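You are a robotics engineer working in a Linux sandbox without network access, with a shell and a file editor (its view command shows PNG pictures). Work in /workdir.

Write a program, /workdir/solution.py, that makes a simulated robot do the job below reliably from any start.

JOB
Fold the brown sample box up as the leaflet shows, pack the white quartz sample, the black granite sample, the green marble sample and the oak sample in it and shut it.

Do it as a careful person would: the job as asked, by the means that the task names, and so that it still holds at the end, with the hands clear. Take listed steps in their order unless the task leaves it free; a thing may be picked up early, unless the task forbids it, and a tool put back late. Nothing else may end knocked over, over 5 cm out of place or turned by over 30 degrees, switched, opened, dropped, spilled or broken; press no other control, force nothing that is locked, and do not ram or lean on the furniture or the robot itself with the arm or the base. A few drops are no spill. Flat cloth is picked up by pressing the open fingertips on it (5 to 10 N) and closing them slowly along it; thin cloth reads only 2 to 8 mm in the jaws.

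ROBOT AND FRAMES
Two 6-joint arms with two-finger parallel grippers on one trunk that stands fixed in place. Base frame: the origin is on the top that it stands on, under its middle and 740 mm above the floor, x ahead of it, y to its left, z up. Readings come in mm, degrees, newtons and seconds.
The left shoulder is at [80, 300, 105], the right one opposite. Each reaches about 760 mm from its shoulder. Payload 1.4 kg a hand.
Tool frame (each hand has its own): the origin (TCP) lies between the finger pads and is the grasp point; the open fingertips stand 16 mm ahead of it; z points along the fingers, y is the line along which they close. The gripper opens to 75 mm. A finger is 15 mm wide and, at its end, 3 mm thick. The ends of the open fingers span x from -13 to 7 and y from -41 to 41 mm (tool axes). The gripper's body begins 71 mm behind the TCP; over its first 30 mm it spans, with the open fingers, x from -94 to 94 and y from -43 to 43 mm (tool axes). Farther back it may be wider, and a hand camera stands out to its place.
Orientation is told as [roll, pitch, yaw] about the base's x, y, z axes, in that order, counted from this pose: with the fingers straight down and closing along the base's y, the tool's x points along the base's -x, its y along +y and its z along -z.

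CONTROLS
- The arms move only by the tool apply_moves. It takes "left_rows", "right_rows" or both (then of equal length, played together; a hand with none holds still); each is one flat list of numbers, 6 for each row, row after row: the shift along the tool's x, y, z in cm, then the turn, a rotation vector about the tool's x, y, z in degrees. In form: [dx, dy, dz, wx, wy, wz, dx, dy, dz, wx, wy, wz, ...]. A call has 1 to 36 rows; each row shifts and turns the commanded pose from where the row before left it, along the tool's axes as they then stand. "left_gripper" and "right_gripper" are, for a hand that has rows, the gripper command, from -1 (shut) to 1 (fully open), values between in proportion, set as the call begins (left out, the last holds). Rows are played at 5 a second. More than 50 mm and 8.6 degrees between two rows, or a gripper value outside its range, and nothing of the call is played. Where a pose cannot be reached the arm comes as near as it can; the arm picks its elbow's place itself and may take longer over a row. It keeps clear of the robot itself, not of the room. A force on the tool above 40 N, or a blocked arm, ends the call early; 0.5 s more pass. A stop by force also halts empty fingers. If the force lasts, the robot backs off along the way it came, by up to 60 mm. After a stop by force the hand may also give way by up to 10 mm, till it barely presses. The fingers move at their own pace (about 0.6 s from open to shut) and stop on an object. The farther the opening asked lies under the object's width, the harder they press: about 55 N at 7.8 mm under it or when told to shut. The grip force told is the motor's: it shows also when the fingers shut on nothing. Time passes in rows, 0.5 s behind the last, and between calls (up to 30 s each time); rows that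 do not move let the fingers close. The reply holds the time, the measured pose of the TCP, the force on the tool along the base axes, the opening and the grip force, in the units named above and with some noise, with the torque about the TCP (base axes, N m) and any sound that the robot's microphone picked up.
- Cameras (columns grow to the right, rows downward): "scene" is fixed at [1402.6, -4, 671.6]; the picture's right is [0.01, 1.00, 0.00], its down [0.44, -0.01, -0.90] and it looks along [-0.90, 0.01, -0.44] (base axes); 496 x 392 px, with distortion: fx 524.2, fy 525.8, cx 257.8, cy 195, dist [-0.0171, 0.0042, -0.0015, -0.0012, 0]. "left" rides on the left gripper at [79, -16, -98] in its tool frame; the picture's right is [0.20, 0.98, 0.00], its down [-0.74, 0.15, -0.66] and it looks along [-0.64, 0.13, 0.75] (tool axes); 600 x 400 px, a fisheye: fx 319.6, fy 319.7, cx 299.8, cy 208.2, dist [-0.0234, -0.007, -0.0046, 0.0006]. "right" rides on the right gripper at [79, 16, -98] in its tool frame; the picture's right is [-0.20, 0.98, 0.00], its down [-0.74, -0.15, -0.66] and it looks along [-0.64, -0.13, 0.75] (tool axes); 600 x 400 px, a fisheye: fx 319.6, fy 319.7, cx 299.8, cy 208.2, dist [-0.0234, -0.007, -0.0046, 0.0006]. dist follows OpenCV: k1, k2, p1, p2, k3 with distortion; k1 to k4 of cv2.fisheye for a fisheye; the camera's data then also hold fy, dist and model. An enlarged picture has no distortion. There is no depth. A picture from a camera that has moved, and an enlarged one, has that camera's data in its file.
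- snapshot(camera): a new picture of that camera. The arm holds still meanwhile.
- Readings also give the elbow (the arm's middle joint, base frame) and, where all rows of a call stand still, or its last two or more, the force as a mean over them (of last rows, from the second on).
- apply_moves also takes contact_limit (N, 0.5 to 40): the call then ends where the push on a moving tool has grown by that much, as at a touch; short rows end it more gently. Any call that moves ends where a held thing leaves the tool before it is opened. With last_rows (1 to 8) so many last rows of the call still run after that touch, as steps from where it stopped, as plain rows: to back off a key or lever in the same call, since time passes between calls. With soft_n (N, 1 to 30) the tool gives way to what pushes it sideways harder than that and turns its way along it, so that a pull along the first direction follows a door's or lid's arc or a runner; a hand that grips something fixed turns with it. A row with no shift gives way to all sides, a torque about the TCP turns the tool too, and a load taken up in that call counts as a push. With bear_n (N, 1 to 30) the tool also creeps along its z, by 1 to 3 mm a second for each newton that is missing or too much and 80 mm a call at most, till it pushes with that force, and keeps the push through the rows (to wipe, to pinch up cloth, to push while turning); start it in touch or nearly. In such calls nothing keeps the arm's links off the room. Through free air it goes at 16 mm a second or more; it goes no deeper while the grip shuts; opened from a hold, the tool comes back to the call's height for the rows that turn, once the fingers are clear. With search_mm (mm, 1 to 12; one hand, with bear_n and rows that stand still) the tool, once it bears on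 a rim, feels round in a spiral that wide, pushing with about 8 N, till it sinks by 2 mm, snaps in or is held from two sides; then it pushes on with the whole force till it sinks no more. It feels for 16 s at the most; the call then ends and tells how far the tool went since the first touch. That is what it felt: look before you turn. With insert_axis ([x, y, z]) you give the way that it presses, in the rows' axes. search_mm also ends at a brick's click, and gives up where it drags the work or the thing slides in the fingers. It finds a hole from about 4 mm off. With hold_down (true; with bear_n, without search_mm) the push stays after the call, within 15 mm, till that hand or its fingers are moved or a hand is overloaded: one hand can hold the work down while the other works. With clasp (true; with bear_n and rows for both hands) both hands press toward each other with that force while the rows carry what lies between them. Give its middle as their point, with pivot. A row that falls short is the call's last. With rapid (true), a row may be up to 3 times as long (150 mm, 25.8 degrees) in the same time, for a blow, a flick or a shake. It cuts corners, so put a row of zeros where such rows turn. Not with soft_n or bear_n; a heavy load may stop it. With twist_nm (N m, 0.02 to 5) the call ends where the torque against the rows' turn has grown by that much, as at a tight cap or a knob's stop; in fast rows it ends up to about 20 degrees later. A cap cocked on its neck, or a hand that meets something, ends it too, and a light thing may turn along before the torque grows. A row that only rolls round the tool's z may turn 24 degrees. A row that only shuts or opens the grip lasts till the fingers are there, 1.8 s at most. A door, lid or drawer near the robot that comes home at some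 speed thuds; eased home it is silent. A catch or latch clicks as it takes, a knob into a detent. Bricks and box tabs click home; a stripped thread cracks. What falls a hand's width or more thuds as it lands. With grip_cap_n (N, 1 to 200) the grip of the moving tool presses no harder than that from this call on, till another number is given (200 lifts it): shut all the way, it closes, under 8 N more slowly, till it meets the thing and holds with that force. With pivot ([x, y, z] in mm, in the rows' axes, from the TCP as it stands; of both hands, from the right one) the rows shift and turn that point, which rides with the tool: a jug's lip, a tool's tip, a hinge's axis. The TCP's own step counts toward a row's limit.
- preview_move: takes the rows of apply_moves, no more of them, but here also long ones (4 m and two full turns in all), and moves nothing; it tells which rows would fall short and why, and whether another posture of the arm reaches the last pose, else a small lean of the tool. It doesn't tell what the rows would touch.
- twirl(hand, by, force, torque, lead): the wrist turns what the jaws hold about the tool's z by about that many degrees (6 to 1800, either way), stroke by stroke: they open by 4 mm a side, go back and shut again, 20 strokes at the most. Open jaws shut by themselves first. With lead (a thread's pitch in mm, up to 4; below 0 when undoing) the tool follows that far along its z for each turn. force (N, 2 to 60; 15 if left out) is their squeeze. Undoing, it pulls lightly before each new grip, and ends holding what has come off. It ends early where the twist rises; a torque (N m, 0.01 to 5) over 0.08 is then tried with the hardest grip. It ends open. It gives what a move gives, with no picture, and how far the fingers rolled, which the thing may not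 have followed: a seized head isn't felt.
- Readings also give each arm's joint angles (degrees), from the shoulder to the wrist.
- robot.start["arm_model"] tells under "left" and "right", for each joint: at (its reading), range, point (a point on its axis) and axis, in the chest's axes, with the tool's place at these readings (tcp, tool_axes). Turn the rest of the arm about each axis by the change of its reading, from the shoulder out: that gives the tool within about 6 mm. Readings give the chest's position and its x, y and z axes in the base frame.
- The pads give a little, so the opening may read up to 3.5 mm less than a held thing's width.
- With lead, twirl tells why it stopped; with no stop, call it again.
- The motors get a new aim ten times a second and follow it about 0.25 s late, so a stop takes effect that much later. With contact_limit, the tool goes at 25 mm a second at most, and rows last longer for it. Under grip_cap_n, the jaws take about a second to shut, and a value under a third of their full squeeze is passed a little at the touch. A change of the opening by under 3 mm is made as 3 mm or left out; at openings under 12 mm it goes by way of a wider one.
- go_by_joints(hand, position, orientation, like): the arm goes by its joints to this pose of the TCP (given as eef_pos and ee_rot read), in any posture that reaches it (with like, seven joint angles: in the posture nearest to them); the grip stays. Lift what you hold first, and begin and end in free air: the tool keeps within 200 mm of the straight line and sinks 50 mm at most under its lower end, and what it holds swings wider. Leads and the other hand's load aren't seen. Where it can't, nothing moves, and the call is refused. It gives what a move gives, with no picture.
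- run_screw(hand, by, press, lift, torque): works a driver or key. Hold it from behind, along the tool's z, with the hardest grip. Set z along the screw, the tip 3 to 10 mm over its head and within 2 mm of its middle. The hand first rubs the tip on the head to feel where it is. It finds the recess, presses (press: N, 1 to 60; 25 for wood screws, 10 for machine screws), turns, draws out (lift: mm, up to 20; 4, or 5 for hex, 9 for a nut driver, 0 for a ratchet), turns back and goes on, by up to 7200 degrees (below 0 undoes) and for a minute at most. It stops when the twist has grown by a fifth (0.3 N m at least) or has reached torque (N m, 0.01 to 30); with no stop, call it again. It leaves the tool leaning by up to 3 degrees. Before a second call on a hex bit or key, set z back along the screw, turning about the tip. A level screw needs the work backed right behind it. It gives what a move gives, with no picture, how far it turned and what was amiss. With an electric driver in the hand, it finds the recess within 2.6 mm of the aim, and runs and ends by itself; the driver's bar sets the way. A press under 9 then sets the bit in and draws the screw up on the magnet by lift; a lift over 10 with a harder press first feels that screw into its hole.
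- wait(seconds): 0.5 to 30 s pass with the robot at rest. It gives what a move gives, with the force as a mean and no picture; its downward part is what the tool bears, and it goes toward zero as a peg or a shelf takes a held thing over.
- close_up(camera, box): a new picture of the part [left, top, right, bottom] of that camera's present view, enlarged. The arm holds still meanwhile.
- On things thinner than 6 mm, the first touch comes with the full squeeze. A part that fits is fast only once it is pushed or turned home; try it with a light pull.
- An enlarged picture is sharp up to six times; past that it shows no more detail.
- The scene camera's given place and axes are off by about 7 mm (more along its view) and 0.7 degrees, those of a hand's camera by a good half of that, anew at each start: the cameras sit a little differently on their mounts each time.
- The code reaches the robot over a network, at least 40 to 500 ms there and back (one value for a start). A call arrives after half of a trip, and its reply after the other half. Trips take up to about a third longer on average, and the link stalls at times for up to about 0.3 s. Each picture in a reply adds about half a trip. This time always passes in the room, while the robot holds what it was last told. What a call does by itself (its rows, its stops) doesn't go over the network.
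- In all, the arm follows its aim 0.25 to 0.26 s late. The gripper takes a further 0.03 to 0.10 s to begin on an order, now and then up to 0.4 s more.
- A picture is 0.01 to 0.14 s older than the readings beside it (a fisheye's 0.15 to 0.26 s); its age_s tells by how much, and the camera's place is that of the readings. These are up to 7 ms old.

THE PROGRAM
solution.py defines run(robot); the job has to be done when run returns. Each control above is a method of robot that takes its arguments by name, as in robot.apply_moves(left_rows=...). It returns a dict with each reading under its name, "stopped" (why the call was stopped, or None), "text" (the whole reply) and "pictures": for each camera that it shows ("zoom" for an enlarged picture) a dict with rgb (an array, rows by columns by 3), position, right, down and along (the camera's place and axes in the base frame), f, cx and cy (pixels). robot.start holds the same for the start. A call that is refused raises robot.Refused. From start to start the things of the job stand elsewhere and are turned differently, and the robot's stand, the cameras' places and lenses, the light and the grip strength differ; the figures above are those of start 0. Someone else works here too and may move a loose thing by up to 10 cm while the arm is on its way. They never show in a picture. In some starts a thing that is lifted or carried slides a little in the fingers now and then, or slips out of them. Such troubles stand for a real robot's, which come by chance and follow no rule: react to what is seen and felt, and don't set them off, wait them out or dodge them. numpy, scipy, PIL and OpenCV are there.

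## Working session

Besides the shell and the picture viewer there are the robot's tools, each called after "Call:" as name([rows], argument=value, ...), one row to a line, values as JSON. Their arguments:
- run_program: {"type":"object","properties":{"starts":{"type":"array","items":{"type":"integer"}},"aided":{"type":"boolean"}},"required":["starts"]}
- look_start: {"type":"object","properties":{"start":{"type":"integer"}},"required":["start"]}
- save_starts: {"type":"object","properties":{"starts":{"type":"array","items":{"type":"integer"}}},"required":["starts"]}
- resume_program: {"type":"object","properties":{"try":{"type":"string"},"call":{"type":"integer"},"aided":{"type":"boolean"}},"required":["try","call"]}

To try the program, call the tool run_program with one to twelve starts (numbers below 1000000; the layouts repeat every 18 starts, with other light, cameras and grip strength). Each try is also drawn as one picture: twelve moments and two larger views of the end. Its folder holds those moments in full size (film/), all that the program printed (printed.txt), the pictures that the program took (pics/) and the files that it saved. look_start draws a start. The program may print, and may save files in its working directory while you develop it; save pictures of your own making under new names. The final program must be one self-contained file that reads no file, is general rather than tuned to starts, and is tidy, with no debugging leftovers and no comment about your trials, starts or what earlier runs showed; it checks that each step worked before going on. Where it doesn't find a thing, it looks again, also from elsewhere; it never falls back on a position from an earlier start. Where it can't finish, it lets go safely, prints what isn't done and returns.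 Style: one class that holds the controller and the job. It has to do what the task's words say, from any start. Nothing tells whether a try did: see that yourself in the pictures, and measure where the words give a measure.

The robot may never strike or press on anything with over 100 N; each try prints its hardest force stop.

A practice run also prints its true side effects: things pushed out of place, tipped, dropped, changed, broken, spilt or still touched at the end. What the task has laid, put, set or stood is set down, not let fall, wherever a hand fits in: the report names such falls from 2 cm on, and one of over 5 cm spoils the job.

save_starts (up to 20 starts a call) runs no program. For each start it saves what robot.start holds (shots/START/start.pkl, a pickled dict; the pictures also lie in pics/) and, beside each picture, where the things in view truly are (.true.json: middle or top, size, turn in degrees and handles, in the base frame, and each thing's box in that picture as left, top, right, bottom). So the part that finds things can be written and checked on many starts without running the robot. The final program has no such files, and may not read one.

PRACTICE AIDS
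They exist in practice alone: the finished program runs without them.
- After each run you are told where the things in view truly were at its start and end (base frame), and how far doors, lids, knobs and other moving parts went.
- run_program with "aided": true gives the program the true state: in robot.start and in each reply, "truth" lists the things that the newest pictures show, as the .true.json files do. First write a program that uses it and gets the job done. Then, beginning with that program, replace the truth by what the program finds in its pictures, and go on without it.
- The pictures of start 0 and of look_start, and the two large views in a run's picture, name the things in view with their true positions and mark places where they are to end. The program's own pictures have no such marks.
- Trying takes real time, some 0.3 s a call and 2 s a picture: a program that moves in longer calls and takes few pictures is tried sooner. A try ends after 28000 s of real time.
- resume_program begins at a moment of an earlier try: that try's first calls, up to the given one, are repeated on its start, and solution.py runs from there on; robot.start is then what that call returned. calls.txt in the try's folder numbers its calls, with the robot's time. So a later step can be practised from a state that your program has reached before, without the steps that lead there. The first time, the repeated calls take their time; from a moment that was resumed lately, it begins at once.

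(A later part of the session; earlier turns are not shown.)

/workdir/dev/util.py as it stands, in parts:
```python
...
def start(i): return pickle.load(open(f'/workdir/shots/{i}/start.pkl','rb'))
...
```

View /workdir/pics/tmp.png

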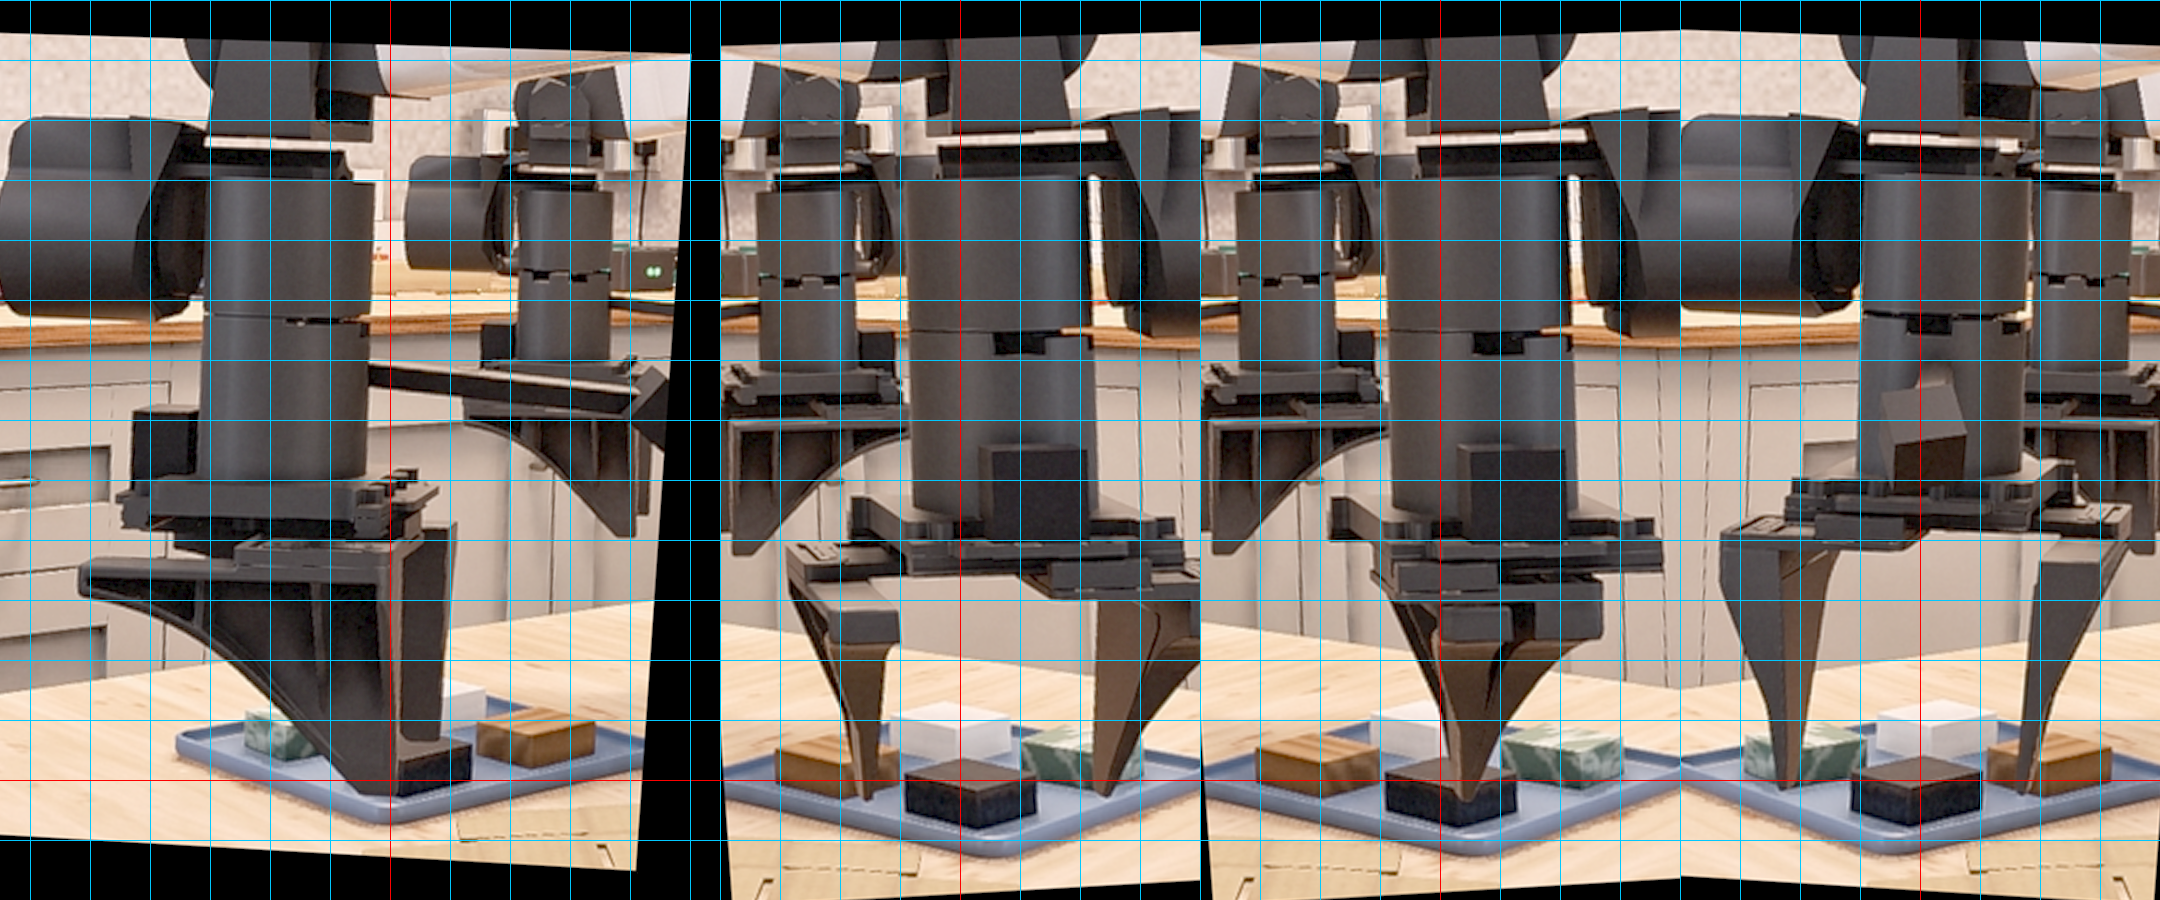

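```bash
cd /workdir
cat > dev/kin.py <<'E'
from util import *
from scipy.spatial.transform import Rotation as Ro
s=start(0); m=s['arm_model']['left']
def fk(m,q):
    R=np.eye(3); t=np.zeros(3); pts=[]
    for a0,a,p,ax in zip(m['at'],q,m['point'],m['axis']):
        p=np.array(p); pts.append(R@p+t)
        Rj=Ro.from_rotvec(np.radians(a-a0)*np.array(ax)).as_matrix()
        t=t+R@(p-Rj@p); R=R@Rj
    return R@np.array(m['tcp'])+t, R@np.array(m['tool_axes']).T, pts
np.set_printoptions(precision=2,suppress=True)
for h in ['left','right']:
    m=s['arm_model'][h]
    for q in ([0,0,0,90,90,90,0],[0,0,0,90,0,90,0],[0,0,0,0,0,90,0],[0,0,0,90,90,120,0],[0,0,0,90,90,90,30],[20,0,0,90,90,90,0]):
        p,R,pts=fk(m,q); print(h,q,p,R.T.ravel(),np.array(pts)[3:].ravel())
E
cd dev; python3 kin.py
```

```text
left [0, 0, 0, 90, 90, 90, 0] [281.02 299.98  83.77] [-1.  0. -0.  0.  1. -0.  0. -0. -1.] [ 79.96 299.99 263.98 325.   299.96 324.01 364.5  300.01 250.04 325.05
 299.98 214.78]
left [0, 0, 0, 90, 0, 90, 0] [565.24 299.99 280.04] [ 0.  0. -1.  0.  1.  0.  1.  0.  0.] [ 79.96 299.99 263.98 325.   299.96 324.01 398.96 300.01 363.52 434.23
 299.98 324.06]
left [0, 0, 0, 0, 0, 90, 0] [ 63.89 299.98 749.25] [ 1.  0.  0. -0.  1.  0. -0. -0.  1.] [ 79.96 299.99 263.98  19.92 299.95 509.01 -19.59 300.   582.97  19.87
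 299.97 618.24]
left [0, 0, 0, 90, 90, 120, 0] [281.01 383.12 106.03] [-1.   -0.   -0.   -0.    0.87  0.5   0.    0.5  -0.87] [ 79.96 299.99 263.98 325.   299.96 324.01 364.5  300.01 250.04 325.05
 317.61 219.49]
left [0, 0, 0, 90, 90, 90, 30] [286.91 277.96  83.77] [-0.87 -0.5  -0.   -0.5   0.87 -0.    0.   -0.   -1.  ] [ 79.96 299.99 263.98 325.   299.96 324.01 364.5  300.01 250.04 325.05
 299.98 214.78]
left [20, 0, 0, 90, 90, 90, 0] [267.68 224.39  83.77] [-0.94  0.34 -0.    0.34  0.94 -0.    0.   -0.   -1.  ] [ 78.75 293.16 263.98 309.   209.33 324.01 346.14 195.86 250.04 309.06
 209.33 214.78]
right [0, 0, 0, 90, 90, 90, 0] [ 280.97 -300.06   83.79] [-1.  0. -0. -0.  1. -0.  0. -0. -1.] [  80.   -299.94  264.08  324.97 -299.98  324.05  364.42 -300.    250.06
  324.92 -300.04  214.81]
right [0, 0, 0, 90, 0, 90, 0] [ 565.24 -300.06  280.06] [ 0.  0. -1.  0.  1. -0.  1. -0.  0.] [  80.   -299.94  264.08  324.97 -299.98  324.05  398.96 -300.    363.5
  434.22 -300.04  324.  ]
right [0, 0, 0, 0, 0, 90, 0] [  64.   -300.05  749.32] [ 1.  0.  0.  0.  1.  0. -0. -0.  1.] [  80.   -299.94  264.08   20.02 -299.97  509.05  -19.43 -300.    583.04
   20.07 -300.04  618.3 ]
right [0, 0, 0, 90, 90, 120, 0] [ 280.97 -383.18  106.09] [-1.    0.   -0.    0.    0.87 -0.5   0.   -0.5  -0.87] [  80.   -299.94  264.08  324.97 -299.98  324.05  364.42 -300.    250.06
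  324.91 -317.66  219.55]
right [0, 0, 0, 90, 90, 90, 30] [ 286.86 -278.08   83.79] [-0.87  0.5  -0.    0.5   0.87  0.    0.   -0.   -1.  ] [  80.   -299.94  264.08  324.97 -299.98  324.05  364.42 -300.    250.06
  324.92 -300.04  214.81]
right [20, 0, 0, 90, 90, 90, 0] [ 267.66 -224.48   83.79] [-0.94 -0.34 -0.   -0.34  0.94 -0.    0.   -0.   -1.  ] [  78.77 -293.1   264.08  308.98 -209.35  324.05  346.06 -195.89  250.06
  308.95 -209.43  214.81]
```

```bash
cd /workdir; cat > dev/lib.py <<'E'
import numpy as np, cv2, json, pickle, time
from scipy.spatial.transform import Rotation as Ro
np.set_printoptions(precision=1,suppress=True,linewidth=200)
DOWN=np.diag([-1.,1,-1])
def rot(axis,deg):
    if isinstance(axis,str): axis=np.eye(3)['xyz'.index(axis)]
    return Ro.from_rotvec(np.radians(deg)*np.asarray(axis,float)/np.linalg.norm(axis)).as_matrix()
def from_rpy(e): return Ro.from_euler('xyz',e,degrees=True).as_matrix()@DOWN
def to_rpy(R): return Ro.from_matrix(R@DOWN).as_euler('xyz',degrees=True)
def rotvec(R): return np.degrees(Ro.from_matrix(R).as_rotvec())
SY={'left':300.,'right':-300.}
LO=np.array([-148,-88,2,-88,-88,-118.]); HI=np.array([148,118,175,88,88,118.])
def ik(hand,p,R):
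    W=p-R@[44,0,166.3]-[60,SY[hand],0]
    th=np.arctan2(W[1],W[0]); er=np.array([np.cos(th),np.sin(th),0]); et=np.array([-er[1],er[0],0])
    z=R[:,2]; q5=np.arcsin(np.clip(z@et,-1,1)); ph=np.arctan2(z@er,z[2])%(2*np.pi)
    r=W@er-74*np.sin(ph)-20; h=W[2]-74*np.cos(ph)-105
    L1,L2=264.,252.24; D=np.hypot(r,h); c=(D*D-L1*L1-L2*L2)/(2*L1*L2)
    if abs(c)>1: return None
    e=np.arccos(c); q2=np.arctan2(r,h)-np.arctan2(L2*np.sin(e),L1+L2*np.cos(e)); q3=e+np.arctan2(60,245)
    x0=np.cos(ph)*er-np.sin(ph)*np.array([0,0,1.])
    q6=np.arctan2(np.cross(x0,R[:,0])@z,x0@R[:,0])
    return np.degrees([th,q2,q3,ph-q2-q3,q5,q6])
def margin(hand,p,R):
    q=ik(hand,p,R)
    return -99 if q is None else min((q-LO).min(),(HI-q).min())
def tool(heading,lean=0,lean_dir=0):
    """tool -x points to azimuth heading; the top of the hand leans by lean toward azimuth lean_dir"""
    a=np.radians(lean_dir)
    return rot([-np.sin(a),np.cos(a),0],lean)@rot('z',heading)@DOWN
TIP=np.array([-3,0,16.])
class Dev:
    def __init__(s,robot):
        s.robot=robot; s.r=robot.start; s.cmd={}; s.n=0; s.things={}; s.log=[]
        s.note(robot.start)
        for h in SY: s.cmd[h]=s.pose(h)
    def note(s,r):
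        if 'left_eef_pos' in r: s.r=r
        t=r.get('truth')
        if t:
            for x in (t['things'] if isinstance(t,dict) else t): s.things[x['name'].replace('brown sample box','').strip() or 'box']=x
        if r.get('stopped'): print('STOPPED',r['stopped'])
        return r
    def pose(s,h): return np.array(s.r[h+'_eef_pos'],float),from_rpy(s.r[h+'_ee_rot'])
    def go(s,h,p,R):
        r=s.note(s.robot.go_by_joints(hand=h,position=[float(v) for v in p],orientation=[float(v) for v in to_rpy(R)])); s.cmd[h]=(np.array(p,float),R); return r
    def steps(s,h,way,mm,deg):
        p,R=s.cmd[h]; out=[]
        for q,Q in way:
            q=np.asarray(q,float); w=rotvec(R.T@Q)
            n=max(1,int(np.ceil(max(np.linalg.norm(q-p)/mm,np.linalg.norm(w)/deg)-1e-6)))
            out+=[(p+(q-p)*k/n,R@Ro.from_rotvec(np.radians(w)*k/n).as_matrix()) for k in range(1,n+1)]
            p,R=q,Q
        return out
    def move(s,left=None,right=None,mm=30,deg=7,grip=None,hold=0,**kw):
        ways={h:s.steps(h,w if isinstance(w,list) else [w],mm,deg) for h,w in (('left',left),('right',right)) if w is not None}
        n=max(len(w) for w in ways.values())+hold
        for h,w in ways.items():
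            w+=[w[-1]]*(n-len(w))
            m=min(margin(h,*x) for x in w)
            if m<0: print('UNREACHABLE',h,m,[ik(h,*x) for x in w if margin(h,*x)<0][:1])
        for a in range(0,n,36):
            args={}
            for h,w in ways.items():
                p,R=s.cmd[h]; rows=[]
                for q,Q in w[a:a+36]:
                    rows+=list(R.T@(q-p)/10)+list(rotvec(R.T@Q)); p,R=q,Q
                args[h+'_rows']=[round(float(v),4) for v in rows]; s.cmd[h]=(p,R)
                if grip and h in grip: args[h+'_gripper']=float(grip[h]/37.5-1)
            r=s.note(s.robot.apply_moves(**args,**kw))
            if 'short' in r['text']: print([l for l in r['text'].split('\n') if 'short' in l])
            if r['stopped']:
                for h in ways: s.cmd[h]=s.pose(h)
                break
        return r
    def grip(s,h,w,**kw): return s.move(**{h:s.cmd[h]},grip={h:w},hold=2,**kw)
    def tip(s,h,p,R,off=TIP,**kw): return s.move(**{h:(np.asarray(p,float)-R@off,R)},**kw)
    def state(s,h,tag=''):
        p,R=s.pose(h); c,C=s.cmd[h]
        print(tag,h[0],'t',s.r['time_s'],'p',p,'p-cmd',p-c,'rot-cmd',rotvec(R@C.T),'F',s.r[h+'_wrist_force'],'op',s.r[h+'_opening'])
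    def boxframe(s):
        b=s.things['box']; s.B=rot('z',b['yaw']); s.b=np.array(b['centre'][:2]+[0.]); s.yaw=b['yaw']
    def W(s,x,y,z): return s.b+s.B@[x,y,z]
    def angles(s): print('   ang',{k:v['now'] for k,v in s.things.items() if 'now' in v and abs(v['now'])>0.5},'box',s.things['box']['centre'],s.things['box']['yaw'],s.things['box']['tilt'])
    def zoom(s,P,half=130):
        c=s.robot.start['pictures'].get('scene') or s.scene
        d=np.asarray(P)-c['position']; z=d@c['along']; u=c['cx']+c['f']*(d@c['right'])/z; v=c['cy']+c['f']*(d@c['down'])/z; k=half*c['f']/z
        return s.note(s.robot.close_up(camera='scene',box=[float(max(0,u-k)),float(max(0,v-k*.79)),float(min(496,u+k)),float(min(392,v+k*.79))]))
    def snap(s,h): return s.note(s.robot.snapshot(camera=h))
E
cat > dev/mk.sh <<'E'
#!/bin/bash
cd /workdir/dev; cat "$@" > ../solution.py; python3 -m py_compile ../solution.py
E
chmod +x dev/mk.sh
cat > dev/sheet.py <<'E'
import sys,glob
from PIL import Image,ImageDraw
run=sorted(glob.glob('/workdir/runs/'+sys.argv[1]+'*'))[-1]
pat=sys.argv[2] if len(sys.argv)>2 else ''
fs=[f for f in sorted(glob.glob(run+'/pics/*.png')) if '000_' not in f and any(p in f.split('/')[-1] for p in pat.split(','))]
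sl=sys.argv[3] if len(sys.argv)>3 else ':'
fs=eval('fs['+sl+']')
cols=int(sys.argv[4]) if len(sys.argv)>4 else 3
w=1500//cols; h=int(w*0.72)
W=Image.new('RGB',(w*cols,h*((len(fs)+cols-1)//cols)))
for k,f in enumerate(fs):
    i=Image.open(f).convert('RGB'); s=min(w/i.width,h/i.height); i=i.resize((int(i.width*s),int(i.height*s)),Image.LANCZOS)
    ImageDraw.Draw(i).text((3,3),f.split('/')[-1][:-4],fill=(255,255,0)); W.paste(i,(w*(k%cols),h*(k//cols)))
W.save('/workdir/pics/tmp.png'); print(len(fs))
E
cat > dev/e1.py <<'E'
def run(robot):
    d=Dev(robot); d.boxframe()
    print(type(robot.start['truth']), str(robot.start['truth'])[:200])
    # look at blank with both hands
    L,Rr='left','right'
    d.go(Rr,[330,-300,120],tool(0)); d.state(Rr,'go')
    d.go(L,[330,300,120],tool(0)); d.state(L,'go')
    R=tool(d.yaw)   # camera looks along box +X
    for z,x in ((110,-60),(60,-60)):
        d.tip(Rr,d.W(x,30,z),R); d.state(Rr); d.snap(Rr)
    d.tip(Rr,d.W(-200,0,80),tool(d.yaw-90))
    # left holds
    R=tool(d.yaw-135)
    d.tip(L,d.W(60,40,70),R,grip={L:0}); d.state(L); d.snap(L)
    for z in (20,12,8,4,0,-4,-8,-12):
        d.tip(L,d.W(60,40,z),R); d.state(L,z)
    d.snap(L)
    # right: outer finger
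    R=tool(d.yaw-90,20,d.yaw+180); off=np.array([-3,-37.5,16])
    d.tip(Rr,d.W(-145,0,40),R,off); d.state(Rr); d.snap(Rr)
    for z in (12,8,4,0,-4):
        d.tip(Rr,d.W(-145,0,z),R,off); d.state(Rr,z)
    P=d.W(-100,0,20); d.zoom(P,90)
    for x in (-135,-130,-126,-122,-118,-114):
        d.tip(Rr,d.W(x,0,-4),R,off); d.state(Rr,x)
    d.zoom(P,90); d.snap(Rr); d.angles()
    for x,z in ((-114,4),(-113,10),(-110,16),(-100,22),(-85,25),(-70,25)):
        d.tip(Rr,d.W(x,0,z),R,off,mm=3); d.state(Rr,x); d.zoom(P,90); d.angles()
    d.tip(Rr,d.W(-140,0,30),R,off,mm=10); d.zoom(P,90); d.angles()
    d.note(robot.wait(seconds=10)); d.angles()
E
dev/mk.sh lib.py e1.py
```

```text
(no output)
```

Call:
run_program(starts=[6], aided=true)

```text
start 6: the program ran to its end; ended at 56 s after 49 calls; force stops 0; side effects: sample box is still touched; picture: runs/005_start6/film.png
truly, at the start (base frame, mm): brown sample box middle [239.0, -90.0, 2.0], turned 73.0 degrees; white quartz sample middle [400.0, 159.0, 14.0], turned -176.0 degrees; brown sample box inside top [237.0, -89.0, 3.0], turned 73.0 degrees; black granite sample middle [308.0, 244.0, 14.0], turned -176.0 degrees; green marble sample middle [321.0, 148.0, 14.0], turned -168.0 degrees; oak sample middle [388.0, 254.0, 14.0], turned -175.0 degrees; blue sample tray middle [354.0, 201.0, 6.0], turned -172.0 degrees; brown sample box left front ear middle [307.0, -216.0, 2.0], turned to -0.0 degrees (shut 90.0, open 0.0); brown sample box inner wall middle [387.0, -135.0, 2.0], turned to -0.0 degrees (shut 90.0, open 0.0); brown sample box wall top middle [361.0, -127.0, 2.0], turned to -0.0 degrees (shut 90.0, open 0.0); brown sample box front wall middle [335.0, -119.0, 2.0],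 turned to -0.0 degrees (shut 90.0, open 0.0); brown sample box left side middle [209.0, -186.0, 2.0], turned to -0.0 degrees (shut 90.0, open 0.0); brown sample box right front ear middle [366.0, -24.0, 2.0], turned to -0.0 degrees (shut 90.0, open 0.0); brown sample box right side middle [268.0, 6.0, 2.0], turned to -0.0 degrees (shut 90.0, open 0.0); brown sample box left back ear middle [114.0, -157.0, 2.0], turned to 0.0 degrees (shut 90.0, open 0.0); brown sample box right back ear middle [172.0, 35.0, 2.0], turned to 0.0 degrees (shut 90.0, open 0.0)
truly, at the end (base frame, mm): brown sample box middle [239.0, -90.0, 2.0], turned 73.0 degrees; white quartz sample middle [400.0, 159.0, 14.0], turned -176.0 degrees; brown sample box inside top [237.0, -89.0, 3.0], turned 73.0 degrees; black granite sample middle [308.0, 244.0, 14.0], turned -176.0 degrees; green marble sample middle [321.0, 148.0, 14.0], turned -168.0 degrees; oak sample middle [388.0, 254.0, 14.0], turned -175.0 degrees; brown sample box right side middle [268.0, 7.0, 2.0], turned to 0.1 degrees (shut 90.0, open 0.0); brown sample box left side middle [209.0, -186.0, 2.0], turned to -0.0 degrees (shut 90.0, open 0.0); brown sample box right back ear middle [172.0, 36.0, 2.0], turned to 0.1 degrees (shut 90.0, open 0.0); brown sample box back wall middle [142.0, -60.0, 2.0], turned to 0.1 degrees (shut 90.0, open 0.0); brown sample box left back ear middle [114.0, -157.0, 2.0], turned to 0.0 degrees (shut 90.0, open 0.0); brown sample box left front ear middle [307.0, -216.0, 2.0], turned to -0.0 degrees (shut 90.0, open 0.0); brown sample box right front ear middle [366.0, -24.0, 2.0], turned to -0.0 degrees (shut 90.0, open 0.0); brown sample box front wall middle [335.0, -119.0, 2.0], turned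 to -0.0 degrees (shut 90.0, open 0.0); brown sample box right lid wing middle [75.0, 55.0, 2.0], turned to 0.0 degrees (shut 90.0, open 0.0); brown sample box lid middle [51.0, -32.0, 2.0], turned to -0.1 degrees (shut 90.0, open 0.0)
truly, parts that move: brown sample box left front ear turns from 90 (shut) to 0 (open) degrees: -0 at the start, -0 to -0 on the way, -0 at the end; brown sample box inner wall turns from 90 (shut) to 0 (open) degrees: -0 at the start, -0 to -0 on the way, -0 at the end; brown sample box wall top turns from 90 (shut) to 0 (open) degrees: -0 at the start, -0 to -0 on the way, -0 at the end; brown sample box front wall turns from 90 (shut) to 0 (open) degrees: -0 at the start, -0 to -0 on the way, -0 at the end; brown sample box left side turns from 90 (shut) to 0 (open) degrees: -0 at the start, -0 to -0 on the way, -0 at the end; brown sample box right front ear turns from 90 (shut) to 0 (open) degrees: -0 at the start, -0 to -0 on the way, -0 at the end; brown sample box right side turns from 90 (shut) to 0 (open) degrees: -0 at the start, -0 to 0.1 on the way, 0.1 at the end; brown sample box left back ear turns from 90 (shut) to 0 (open) degrees: 0 at the start, 0 to 0 on the way, 0 at the end
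 0.1 -0.1  0. ] F [-0.4, -1.7, 1.3] op 75.0
12 r t 23.4 p [ 201.2 -198.6   39. ] p-cmd [-1.2  0.7 -0.9] rot-cmd [0.  0.  0.1] F [1.1, -0.9, 2.5] op 75.0
8 r t 24.2 p [ 201.9 -199.3   34.6] p-cmd [-0.5  0.  -1.3] rot-cmd [ 0.   0.1 -0. ] F [-0.6, 0.0, 0.6] op 75.0
4 r t 25.1 p [ 203.2 -199.4   31.7] p-cmd [ 0.8 -0.1 -0.2] rot-cmd [ 0.   0.  -0.1] F [0.0, 1.3, 1.7] op 75.0
0 r t 26.0 p [ 202.8 -199.3   30.5] p-cmd [0.4 0.  2.6] rot-cmd [ 0.  0. -0.] F [-0.6, -0.1, 5.1] op 75.0
-4 r t 26.9 p [ 202.7 -199.1   30.2] p-cmd [0.3 0.2 6.3] rot-cmd [ 0.  0. -0.] F [-1.8, -1.2, 10.2] op 75.0
-135 r t 28.0 p [ 203.1 -196.8   28.6] p-cmd [-2.3 -7.   4.7] rot-cmd [-1.8  0.6 -0.5] F [-2.0, -7.4, 14.4] op 75.0
-130 r t 28.8 p [ 203.3 -195.4   28.1] p-cmd [ -3.5 -10.4   4.2] rot-cmd [-2.9  0.7 -0.6] F [-2.5, -6.9, 12.6] op 75.0
-126 r t 29.7 p [ 203.5 -194.6   27.1] p-cmd [ -4.5 -13.4   3.2] rot-cmd [-3.9  0.8 -0.6] F [-1.7, -7.5, 13.4] op 75.0
-122 r t 30.6 p [ 203.5 -193.9   26.6] p-cmd [ -5.7 -16.6   2.7] rot-cmd [-4.8  0.9 -0.6] F [-1.7, -9.0, 12.6] op 75.0
-118 r t 31.5 p [ 203.9 -193.2   26. ] p-cmd [ -6.4 -19.7   2.1] rot-cmd [-5.6  1.2 -0.6] F [-1.4, -8.7, 14.7] op 75.0
-114 r t 32.3 p [ 203.9 -192.6   25.5] p-cmd [ -7.6 -22.9   1.6] rot-cmd [-6.4  1.3 -0.6] F [-1.7, -9.8, 15.9] op 75.0
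   ang {} box [239.0, -90.0, 2.0] 73.0 0
-114 r t 34.1 p [ 209.5 -174.2   30.9] p-cmd [-2.  -4.5 -1. ] rot-cmd [-1.1  0.1  0.3] F [-1.6, -1.5, 1.9] op 75.0
   ang {} box [239.0, -90.0, 2.0] 73.0 0
-113 r t 35.6 p [ 211.3 -170.6   35.2] p-cmd [-0.5 -1.9 -2.7] rot-cmd [-0.6  0.3  0.1] F [0.1, 0.2, -1.1] op 75.0
   ang {} box [239.0, -90.0, 2.0] 73.0 0
-110 r t 37.1 p [ 213.1 -166.6   41.5] p-cmd [ 0.4 -0.7 -2.4] rot-cmd [-0.4  0.1  0. ] F [0.0, -0.6, -1.4] op 75.0
   ang {} box [239.0, -90.0, 2.0] 73.0 0
-100 r t 38.9 p [ 215.1 -156.    48.5] p-cmd [-0.5  0.3 -1.4] rot-cmd [0.2 0.2 0.1] F [-1.5, -0.5, -2.6] op 75.0
   ang {} box [239.0, -90.0, 2.0] 73.0 0
-85 r t 41.0 p [ 217.8 -151.2   50. ] p-cmd [-2.2 -9.3 -2.9] rot-cmd [-1.1  0.2  0.1] F [-1.8, -5.3, 0.9] op 74.7
   ang {} box [239.0, -90.0, 2.0] 73.0 0
['right hand out of reach, approached as far as the arm can: row 2 (row 2: the arm would meet the other arm; short by 3.0 mm and 0.0 degrees)']
-70 r t 42.3 p [ 217.8 -151.2   50. ] p-cmd [ -6.6 -23.6  -2.9] rot-cmd [-1.1  0.2  0.1] F [-1.0, -4.5, 0.9] op 74.7
   ang {} box [239.0, -90.0, 2.0] 73.0 0
   ang {} box [239.0, -90.0, 2.0] 73.0 0
   ang {} box [239.0, -90.0, 2.0] 73.0 0
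```

```bash
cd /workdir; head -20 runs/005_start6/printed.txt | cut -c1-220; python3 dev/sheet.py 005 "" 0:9
```

```text
<class 'list'> [{'name': 'brown sample box', 'centre': [239.0, -90.0, 2.0], 'size': [153.0, 153.0, 3.0], 'yaw': 73.0, 'tilt': 0, 'foot_top_z': [0.0, 3.0]}, {'name': 'white quartz sample', 'centre': [400.0, 159.0, 14
go r t 1.1 p [ 330.6 -299.6  119.7] p-cmd [ 0.6  0.4 -0.3] rot-cmd [0.  0.1 0. ] F [-0.8, 1.4, -0.9] op 75.0
go l t 2.2 p [330.7 298.8 120. ] p-cmd [ 0.7 -1.2  0. ] rot-cmd [-0.1 -0.   0.1] F [3.9, -0.5, 1.7] op 75.0
 r t 5.0 p [ 193.  -143.   125.8] p-cmd [ 1.1 -1.5 -0.2] rot-cmd [ 0.1  0.3 -0.1] F [0.2, -0.6, -0.3] op 75.0
 r t 6.4 p [ 194.1 -140.3   77.4] p-cmd [2.2 1.2 1.4] rot-cmd [0.3 0.  0. ] F [-0.7, -1.4, 1.9] op 75.0
 l t 13.3 p [218.4 -20.   88.1] p-cmd [ 1.5 -1.7  2.1] rot-cmd [-0.4  0.1  0.2] F [2.1, -6.6, 2.6] op 0.0
20 l t 14.6 p [217.1 -19.   38.7] p-cmd [ 0.2 -0.7  2.7] rot-cmd [-0.3  0.1  0.1] F [0.4, -1.8, 0.4] op 0.0
12 l t 15.5 p [216.7 -19.2  31.1] p-cmd [-0.2 -0.9  3.1] rot-cmd [-0.3  0.1 -0. ] F [2.1, -4.8, 0.6] op 0.0
8 l t 16.3 p [216.9 -19.1  27.5] p-cmd [ 0.  -0.8  3.5] rot-cmd [-0.4  0.   0.1] F [0.2, 0.1, 0.9] op 0.0
4 l t 17.2 p [216.2 -18.7  22.8] p-cmd [-0.7 -0.4  2.8] rot-cmd [-0.2  0.1 -0. ] F [-1.5, 3.1, 0.5] op 0.0
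0 l t 18.1 p [217.  -19.2  21.4] p-cmd [ 0.1 -0.9  5.4] rot-cmd [-0.4  0.  -0. ] F [0.5, -1.0, 1.9] op 0.0
-4 l t 19.0 p [216.8 -19.4  21.1] p-cmd [-0.1 -1.1  9.1] rot-cmd [-0.4  0.  -0. ] F [1.2, -3.0, 5.2] op 0.0
-8 l t 19.9 p [216.8 -19.4  20.9] p-cmd [-0.1 -1.1 12.9] rot-cmd [-0.4  0.  -0. ] F [1.7, -3.7, 7.0] op 0.0
-12 l t 20.7 p [216.7 -19.3  20.5] p-cmd [-0.2 -1.  16.5] rot-cmd [-0.4  0.  -0. ] F [3.1, -5.7, 8.8] op 0.0
 r t 22.3 p [ 202.3 -198.7   68. ] p-cmd [-0.1  0.6  0.1] rot-cmd [ 0.1 -0.1  0. ] F [-0.4, -1.7, 1.3] op 75.0
12 r t 23.4 p [ 201.2 -198.6   39. ] p-cmd [-1.2  0.7 -0.9] rot-cmd [0.  0.  0.1] F [1.1, -0.9, 2.5] op 75.0
8 r t 24.2 p [ 201.9 -199.3   34.6] p-cmd [-0.5  0.  -1.3] rot-cmd [ 0.   0.1 -0. ] F [-0.6, 0.0, 0.6] op 75.0
4 r t 25.1 p [ 203.2 -199.4   31.7] p-cmd [ 0.8 -0.1 -0.2] rot-cmd [ 0.   0.  -0.1] F [0.0, 1.3, 1.7] op 75.0
0 r t 26.0 p [ 202.8 -199.3   30.5] p-cmd [0.4 0.  2.6] rot-cmd [ 0.  0. -0.] F [-0.6, -0.1, 5.1] op 75.0
-4 r t 26.9 p [ 202.7 -199.1   30.2] p-cmd [0.3 0.2 6.3] rot-cmd [ 0.  0. -0.] F [-1.8, -1.2, 10.2] op 75.0
9
```

View /workdir/pics/tmp.png

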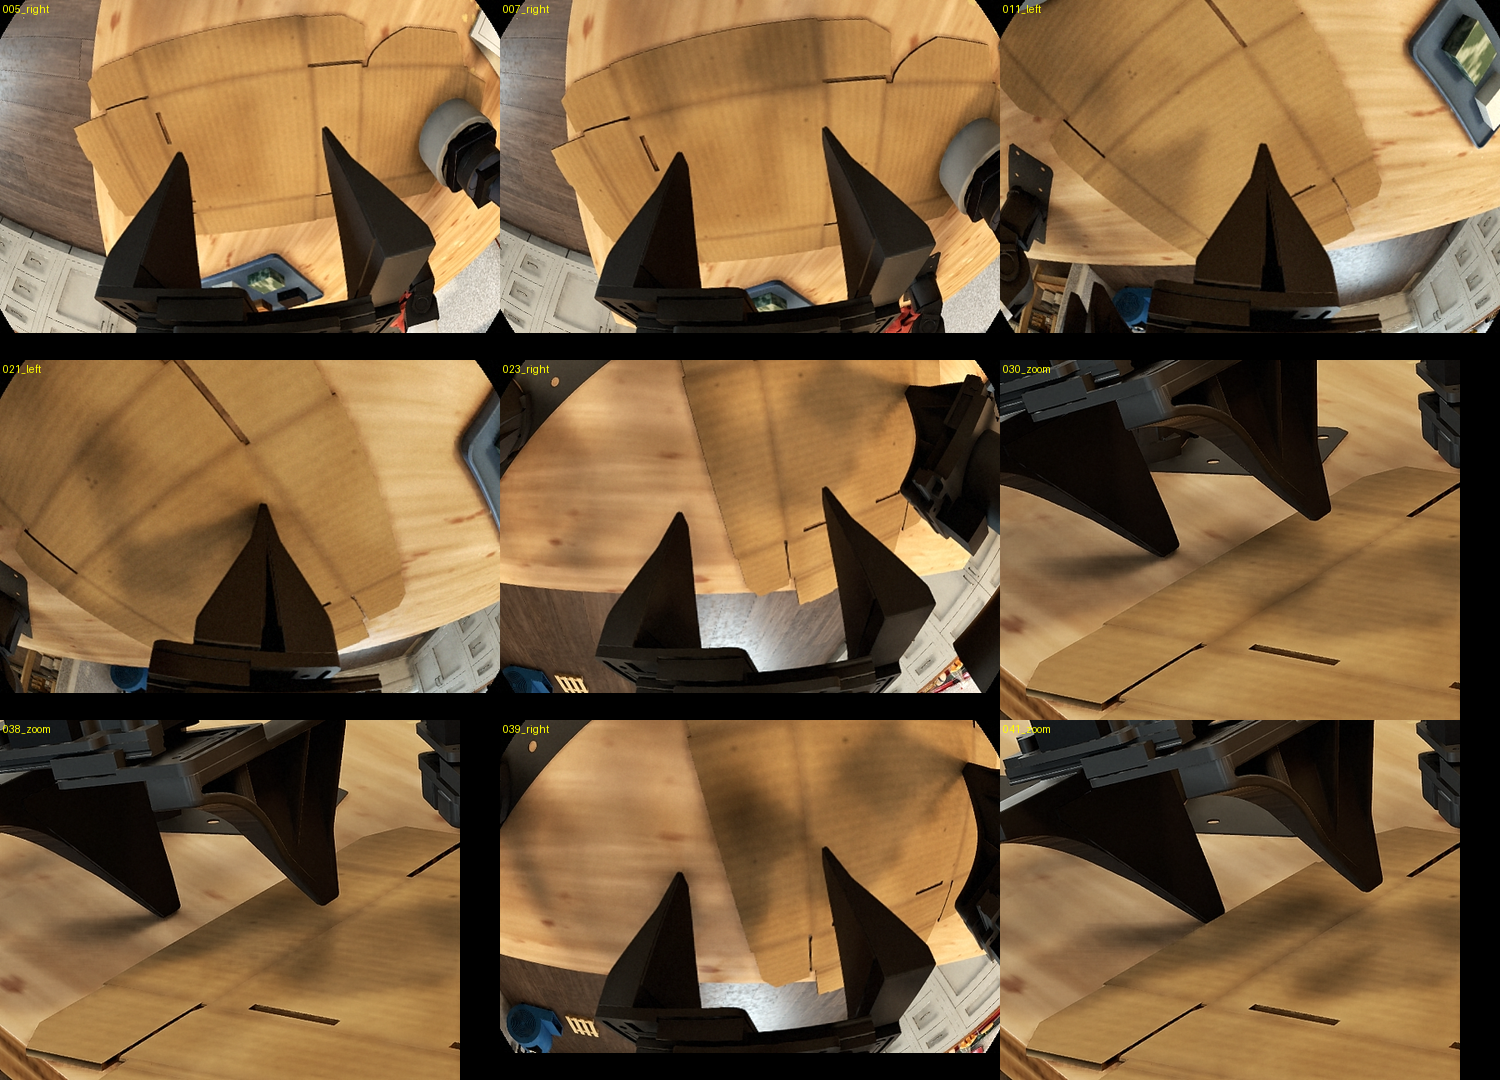

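```bash
cd /workdir
cat > dev/e2.py <<'E'
def run(robot):
    d=Dev(robot); d.boxframe()
    L,Rr='left','right'
    d.go(Rr,[330,-300,120],tool(0)); d.go(L,[330,300,120],tool(0))
    R=tool(d.yaw-90,28,d.yaw)
    d.tip(L,d.W(55,0,70),R,grip={L:0})
    d.tip(L,d.W(55,0,10),R); d.tip(L,d.W(55,0,-12),R,mm=10); d.state(L)
    R=tool(d.yaw-90,10,d.yaw+180); off=np.array([-3,-37.5,16])
    d.tip(Rr,d.W(-135,0,40),R,off)
    for z in (8,-1):
        d.tip(Rr,d.W(-135,0,z),R,off); d.state(Rr,z)
    P=d.W(-100,0,20)
    d.tip(Rr,d.W(-110,0,-1),R,off,mm=5); d.state(Rr); d.zoom(P,90)
    for x,z in ((-110,1),(-110,3),(-110,5),(-110,8),(-110,12),(-108,18),(-100,22),(-85,25),(-78,25)):
        d.tip(Rr,d.W(x,0,z),R,off,mm=2); d.state(Rr,(x,z)); d.angles()
        if z in (5,12,22): d.zoom(P,90)
    for x in (-78,-65,-55,-45,-35):
        d.tip(Rr,d.W(x,0,25),R,off,mm=5); d.state(Rr,x); d.angles()
        d.tip(Rr,d.W(-125,0,25),R,off,mm=15); d.angles()
    d.zoom(P,90)
    for i in range(3):
        d.note(robot.wait(seconds=10)); d.angles()
E
dev/mk.sh lib.py e2.py
```

```text
(no output)
```

Call:
run_program(starts=[6], aided=true)

```text
start 6: the program ran to its end; ended at 82 s after 36 calls; force stops 0; side effects: sample box is still touched; picture: runs/006_start6/film.png
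truly, at the start (base frame, mm): brown sample box middle [239.0, -90.0, 2.0], turned 73.0 degrees; white quartz sample middle [400.0, 159.0, 14.0], turned -176.0 degrees; brown sample box inside top [237.0, -89.0, 3.0], turned 73.0 degrees; black granite sample middle [308.0, 244.0, 14.0], turned -176.0 degrees; green marble sample middle [321.0, 148.0, 14.0], turned -168.0 degrees; oak sample middle [388.0, 254.0, 14.0], turned -175.0 degrees; blue sample tray middle [354.0, 201.0, 6.0], turned -172.0 degrees; brown sample box left front ear middle [307.0, -216.0, 2.0], turned to -0.0 degrees (shut 90.0, open 0.0); brown sample box inner wall middle [387.0, -135.0, 2.0], turned to -0.0 degrees (shut 90.0, open 0.0); brown sample box wall top middle [361.0, -127.0, 2.0], turned to -0.0 degrees (shut 90.0, open 0.0); brown sample box front wall middle [335.0, -119.0, 2.0], turned to -0.0 degrees (shut 90.0, open 0.0); brown sample box left side middle [209.0, -186.0, 2.0], turned to -0.0 degrees (shut 90.0, open 0.0); brown sample box right front ear middle [366.0, -24.0, 2.0], turned to -0.0 degrees (shut 90.0, open 0.0); brown sample box right side middle [268.0, 6.0, 2.0], turned to -0.0 degrees (shut 90.0, open 0.0); brown sample box left back ear middle [114.0, -157.0, 2.0], turned to 0.0 degrees (shut 90.0, open 0.0); brown sample box right back ear middle [172.0, 35.0, 2.0], turned to 0.0 degrees (shut 90.0, open 0.0)
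truly, at the end (base frame, mm): brown sample box middle [238.0, -93.0, 2.0], turned 73.0 degrees; white quartz sample middle [400.0, 159.0, 14.0], turned -176.0 degrees; brown sample box inside top [237.0, -93.0, 3.0], turned 73.0 degrees; black granite sample middle [308.0, 244.0, 14.0], turned -176.0 degrees; green marble sample middle [321.0, 148.0, 14.0], turned -168.0 degrees; oak sample middle [388.0, 254.0, 14.0], turned -175.0 degrees; brown sample box right side middle [268.0, 3.0, 2.0], turned to 0.1 degrees (shut 90.0, open 0.0); brown sample box left side middle [209.0, -189.0, 2.0], turned to 0.1 degrees (shut 90.0, open 0.0); brown sample box left back ear middle [113.0, -159.0, 2.0], turned to 0.0 degrees (shut 90.0, open 0.0); brown sample box right back ear middle [172.0, 33.0, 2.0], turned to 0.1 degrees (shut 90.0, open 0.0); brown sample box right front ear middle [366.0, -27.0, 2.0], turned to -0.0 degrees (shut 90.0, open 0.0); brown sample box left front ear middle [306.0, -219.0, 2.0], turned to -0.0 degrees (shut 90.0, open 0.0); brown sample box front wall middle [335.0, -123.0, 2.0], turned to 0.0 degrees (shut 90.0, open 0.0); brown sample box back wall middle [142.0, -63.0, 2.0], turned to 0.0 degrees (shut 90.0, open 0.0); brown sample box wall top middle [361.0, -131.0, 2.0], turned to -0.0 degrees (shut 90.0, open 0.0); brown sample box inner wall middle [387.0, -139.0, 2.0], turned to -0.0 degrees (shut 90.0, open 0.0)
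truly, parts that move: brown sample box left front ear turns from 90 (shut) to 0 (open) degrees: -0 at the start, -0 to -0 on the way, -0 at the end; brown sample box inner wall turns from 90 (shut) to 0 (open) degrees: -0 at the start, -0 to -0 on the way, -0 at the end; brown sample box wall top turns from 90 (shut) to 0 (open) degrees: -0 at the start, -0 to -0 on the way, -0 at the end; brown sample box front wall turns from 90 (shut) to 0 (open) degrees: -0 at the start, -0 to -0 on the way, 0 at the end; brown sample box left side turns from 90 (shut) to 0 (open) degrees: -0 at the start, -0 to 0.1 on the way, 0.1 at the end; brown sample box right front ear turns from 90 (shut) to 0 (open) degrees: -0 at the start, -0 to -0 on the way, -0 at the end; brown sample box right side turns from 90 (shut) to 0 (open) degrees: -0 at the start, -0 to 0.1 on the way, 0.1 at the end; brown sample box left back ear turns from 90 (shut) to 0 (open) degrees: 0 at the start, 0 to 0 on the way, 0 at the end
cmd [ -6.1 -12.1  -2.4] rot-cmd [-2.9  1.1  0.4] F [-1.1, -2.6, 0.7] op 75.0
   ang {} box [239.0, -92.0, 2.0] 73.0 0
(-110, 3) r t 15.1 p [ 209.4 -169.3   23.1] p-cmd [-4.6 -7.6 -2.2] rot-cmd [-2.   0.9  0.3] F [0.0, -0.9, 0.2] op 75.0
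   ang {} box [239.0, -92.0, 2.0] 73.0 0
(-110, 5) r t 16.0 p [ 209.5 -169.2   23.5] p-cmd [-4.5 -7.5 -3.8] rot-cmd [-2.   0.9  0.3] F [-0.7, -0.7, -1.6] op 75.0
   ang {} box [239.0, -92.0, 2.0] 73.0 0
(-110, 8) r t 17.3 p [ 211.2 -165.8   27.4] p-cmd [-2.8 -4.1 -2.9] rot-cmd [-1.2  0.7  0.2] F [0.7, -1.0, -0.1] op 75.0
   ang {} box [239.0, -92.0, 2.0] 73.0 0
(-110, 12) r t 18.4 p [ 213.4 -164.    31.7] p-cmd [-0.6 -2.3 -2.6] rot-cmd [-0.5 -0.   0.2] F [1.7, -0.1, -0.4] op 75.0
   ang {} box [239.0, -92.0, 2.0] 73.0 0
(-108, 18) r t 20.1 p [ 215.1 -161.3   37.8] p-cmd [ 0.6 -1.6 -2.5] rot-cmd [-0.4 -0.1  0.1] F [-1.1, -1.4, -3.0] op 75.0
   ang {} box [239.0, -92.0, 2.0] 73.0 0
(-100, 22) r t 21.8 p [ 217.1 -154.    42.7] p-cmd [ 0.2 -1.9 -1.6] rot-cmd [-0.2 -0.3  0.2] F [-1.6, -1.8, -1.0] op 75.0
   ang {} box [239.0, -92.0, 2.0] 73.0 0
(-85, 25) r t 24.3 p [ 220.9 -138.9   46.2] p-cmd [-0.4 -1.2 -1.1] rot-cmd [ 0.1 -0.   0.2] F [-0.5, -1.0, 0.2] op 75.0
   ang {} box [239.0, -92.0, 2.0] 73.0 0
(-78, 25) r t 25.8 p [ 222.3 -132.2   46.9] p-cmd [-1.  -1.1 -0.4] rot-cmd [0.2 0.2 0.3] F [-1.3, -1.5, -1.1] op 75.0
   ang {} box [239.0, -92.0, 2.0] 73.0 0
-78 r t 26.6 p [ 222.4 -132.2   46.9] p-cmd [-0.9 -1.1 -0.4] rot-cmd [0.2 0.2 0.2] F [-1.0, -1.4, -0.1] op 75.0
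   ang {} box [239.0, -92.0, 2.0] 73.0 0
   ang {} box [239.0, -92.0, 2.0] 73.0 0
-65 r t 31.2 p [ 225.3 -121.2   45.3] p-cmd [-1.8 -2.6 -2. ] rot-cmd [0.1 0.2 0.3] F [-1.3, -0.2, 0.3] op 75.0
   ang {} box [239.0, -92.0, 2.0] 73.0 0
   ang {} box [238.0, -92.0, 2.0] 73.0 0
-55 r t 36.1 p [ 228.8 -110.6   45. ] p-cmd [-1.2 -1.5 -2.3] rot-cmd [0.1 0.2 0.3] F [-3.3, -4.1, -1.9] op 75.0
   ang {} box [238.0, -92.0, 2.0] 73.0 0
   ang {} box [238.0, -92.0, 2.0] 73.0 0
-45 r t 41.7 p [ 230.7 -102.3   44.2] p-cmd [-2.3 -2.8 -3.1] rot-cmd [0.1 0.2 0.2] F [0.1, -0.7, -0.7] op 75.0
   ang {} box [238.0, -92.0, 2.0] 73.0 0
   ang {} box [238.0, -92.0, 2.0] 73.0 0
-35 r t 47.8 p [234.9 -92.   43.7] p-cmd [-1.  -2.1 -3.6] rot-cmd [ 0.1  0.2 -0. ] F [-5.1, -2.0, -1.0] op 75.0
   ang {} box [238.0, -93.0, 2.0] 73.0 0
   ang {} box [238.0, -93.0, 2.0] 73.0 0
   ang {} box [238.0, -93.0, 2.0] 73.0 0
   ang {} box [238.0, -93.0, 2.0] 73.0 0
   ang {} box [238.0, -93.0, 2.0] 73.0 0
```

```bash
cd /workdir; cat runs/006_start6/printed.txt | cut -c1-220; python3 dev/sheet.py 006 "" 0:9
```

```text
 l t 7.6 p [255.3 -31.6  22.4] p-cmd [ 0.9 -2.3 20.3] rot-cmd [-1.7  0.7  0.1] F [2.9, 0.2, 8.5] op 0.0
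8 r t 10.6 p [ 207.5 -184.7   31.6] p-cmd [0.9 0.9 1.3] rot-cmd [-0.1 -0.4  0.2] F [-0.1, 0.0, 1.7] op 75.0
-1 r t 11.5 p [ 207.  -185.1   23.2] p-cmd [0.4 0.5 1.9] rot-cmd [-0.2 -0.3  0.2] F [-0.8, 0.3, 4.0] op 75.0
 r t 13.1 p [ 207.3 -180.3   19.2] p-cmd [ -6.7 -18.6  -2.1] rot-cmd [-4.7  1.1  0.4] F [-0.8, -5.6, 2.4] op 75.0
(-110, 1) r t 14.3 p [ 207.9 -173.8   20.9] p-cmd [ -6.1 -12.1  -2.4] rot-cmd [-2.9  1.1  0.4] F [-1.1, -2.6, 0.7] op 75.0
   ang {} box [239.0, -92.0, 2.0] 73.0 0
(-110, 3) r t 15.1 p [ 209.4 -169.3   23.1] p-cmd [-4.6 -7.6 -2.2] rot-cmd [-2.   0.9  0.3] F [0.0, -0.9, 0.2] op 75.0
   ang {} box [239.0, -92.0, 2.0] 73.0 0
(-110, 5) r t 16.0 p [ 209.5 -169.2   23.5] p-cmd [-4.5 -7.5 -3.8] rot-cmd [-2.   0.9  0.3] F [-0.7, -0.7, -1.6] op 75.0
   ang {} box [239.0, -92.0, 2.0] 73.0 0
(-110, 8) r t 17.3 p [ 211.2 -165.8   27.4] p-cmd [-2.8 -4.1 -2.9] rot-cmd [-1.2  0.7  0.2] F [0.7, -1.0, -0.1] op 75.0
   ang {} box [239.0, -92.0, 2.0] 73.0 0
(-110, 12) r t 18.4 p [ 213.4 -164.    31.7] p-cmd [-0.6 -2.3 -2.6] rot-cmd [-0.5 -0.   0.2] F [1.7, -0.1, -0.4] op 75.0
   ang {} box [239.0, -92.0, 2.0] 73.0 0
(-108, 18) r t 20.1 p [ 215.1 -161.3   37.8] p-cmd [ 0.6 -1.6 -2.5] rot-cmd [-0.4 -0.1  0.1] F [-1.1, -1.4, -3.0] op 75.0
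   ang {} box [239.0, -92.0, 2.0] 73.0 0
(-100, 22) r t 21.8 p [ 217.1 -154.    42.7] p-cmd [ 0.2 -1.9 -1.6] rot-cmd [-0.2 -0.3  0.2] F [-1.6, -1.8, -1.0] op 75.0
   ang {} box [239.0, -92.0, 2.0] 73.0 0
(-85, 25) r t 24.3 p [ 220.9 -138.9   46.2] p-cmd [-0.4 -1.2 -1.1] rot-cmd [ 0.1 -0.   0.2] F [-0.5, -1.0, 0.2] op 75.0
   ang {} box [239.0, -92.0, 2.0] 73.0 0
(-78, 25) r t 25.8 p [ 222.3 -132.2   46.9] p-cmd [-1.  -1.1 -0.4] rot-cmd [0.2 0.2 0.3] F [-1.3, -1.5, -1.1] op 75.0
   ang {} box [239.0, -92.0, 2.0] 73.0 0
-78 r t 26.6 p [ 222.4 -132.2   46.9] p-cmd [-0.9 -1.1 -0.4] rot-cmd [0.2 0.2 0.2] F [-1.0, -1.4, -0.1] op 75.0
   ang {} box [239.0, -92.0, 2.0] 73.0 0
   ang {} box [239.0, -92.0, 2.0] 73.0 0
-65 r t 31.2 p [ 225.3 -121.2   45.3] p-cmd [-1.8 -2.6 -2. ] rot-cmd [0.1 0.2 0.3] F [-1.3, -0.2, 0.3] op 75.0
   ang {} box [239.0, -92.0, 2.0] 73.0 0
   ang {} box [238.0, -92.0, 2.0] 73.0 0
-55 r t 36.1 p [ 228.8 -110.6   45. ] p-cmd [-1.2 -1.5 -2.3] rot-cmd [0.1 0.2 0.3] F [-3.3, -4.1, -1.9] op 75.0
   ang {} box [238.0, -92.0, 2.0] 73.0 0
   ang {} box [238.0, -92.0, 2.0] 73.0 0
-45 r t 41.7 p [ 230.7 -102.3   44.2] p-cmd [-2.3 -2.8 -3.1] rot-cmd [0.1 0.2 0.2] F [0.1, -0.7, -0.7] op 75.0
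   ang {} box [238.0, -92.0, 2.0] 73.0 0
   ang {} box [238.0, -92.0, 2.0] 73.0 0
-35 r t 47.8 p [234.9 -92.   43.7] p-cmd [-1.  -2.1 -3.6] rot-cmd [ 0.1  0.2 -0. ] F [-5.1, -2.0, -1.0] op 75.0
   ang {} box [238.0, -93.0, 2.0] 73.0 0
   ang {} box [238.0, -93.0, 2.0] 73.0 0
   ang {} box [238.0, -93.0, 2.0] 73.0 0
   ang {} box [238.0, -93.0, 2.0] 73.0 0
   ang {} box [238.0, -93.0, 2.0] 73.0 0
5
```

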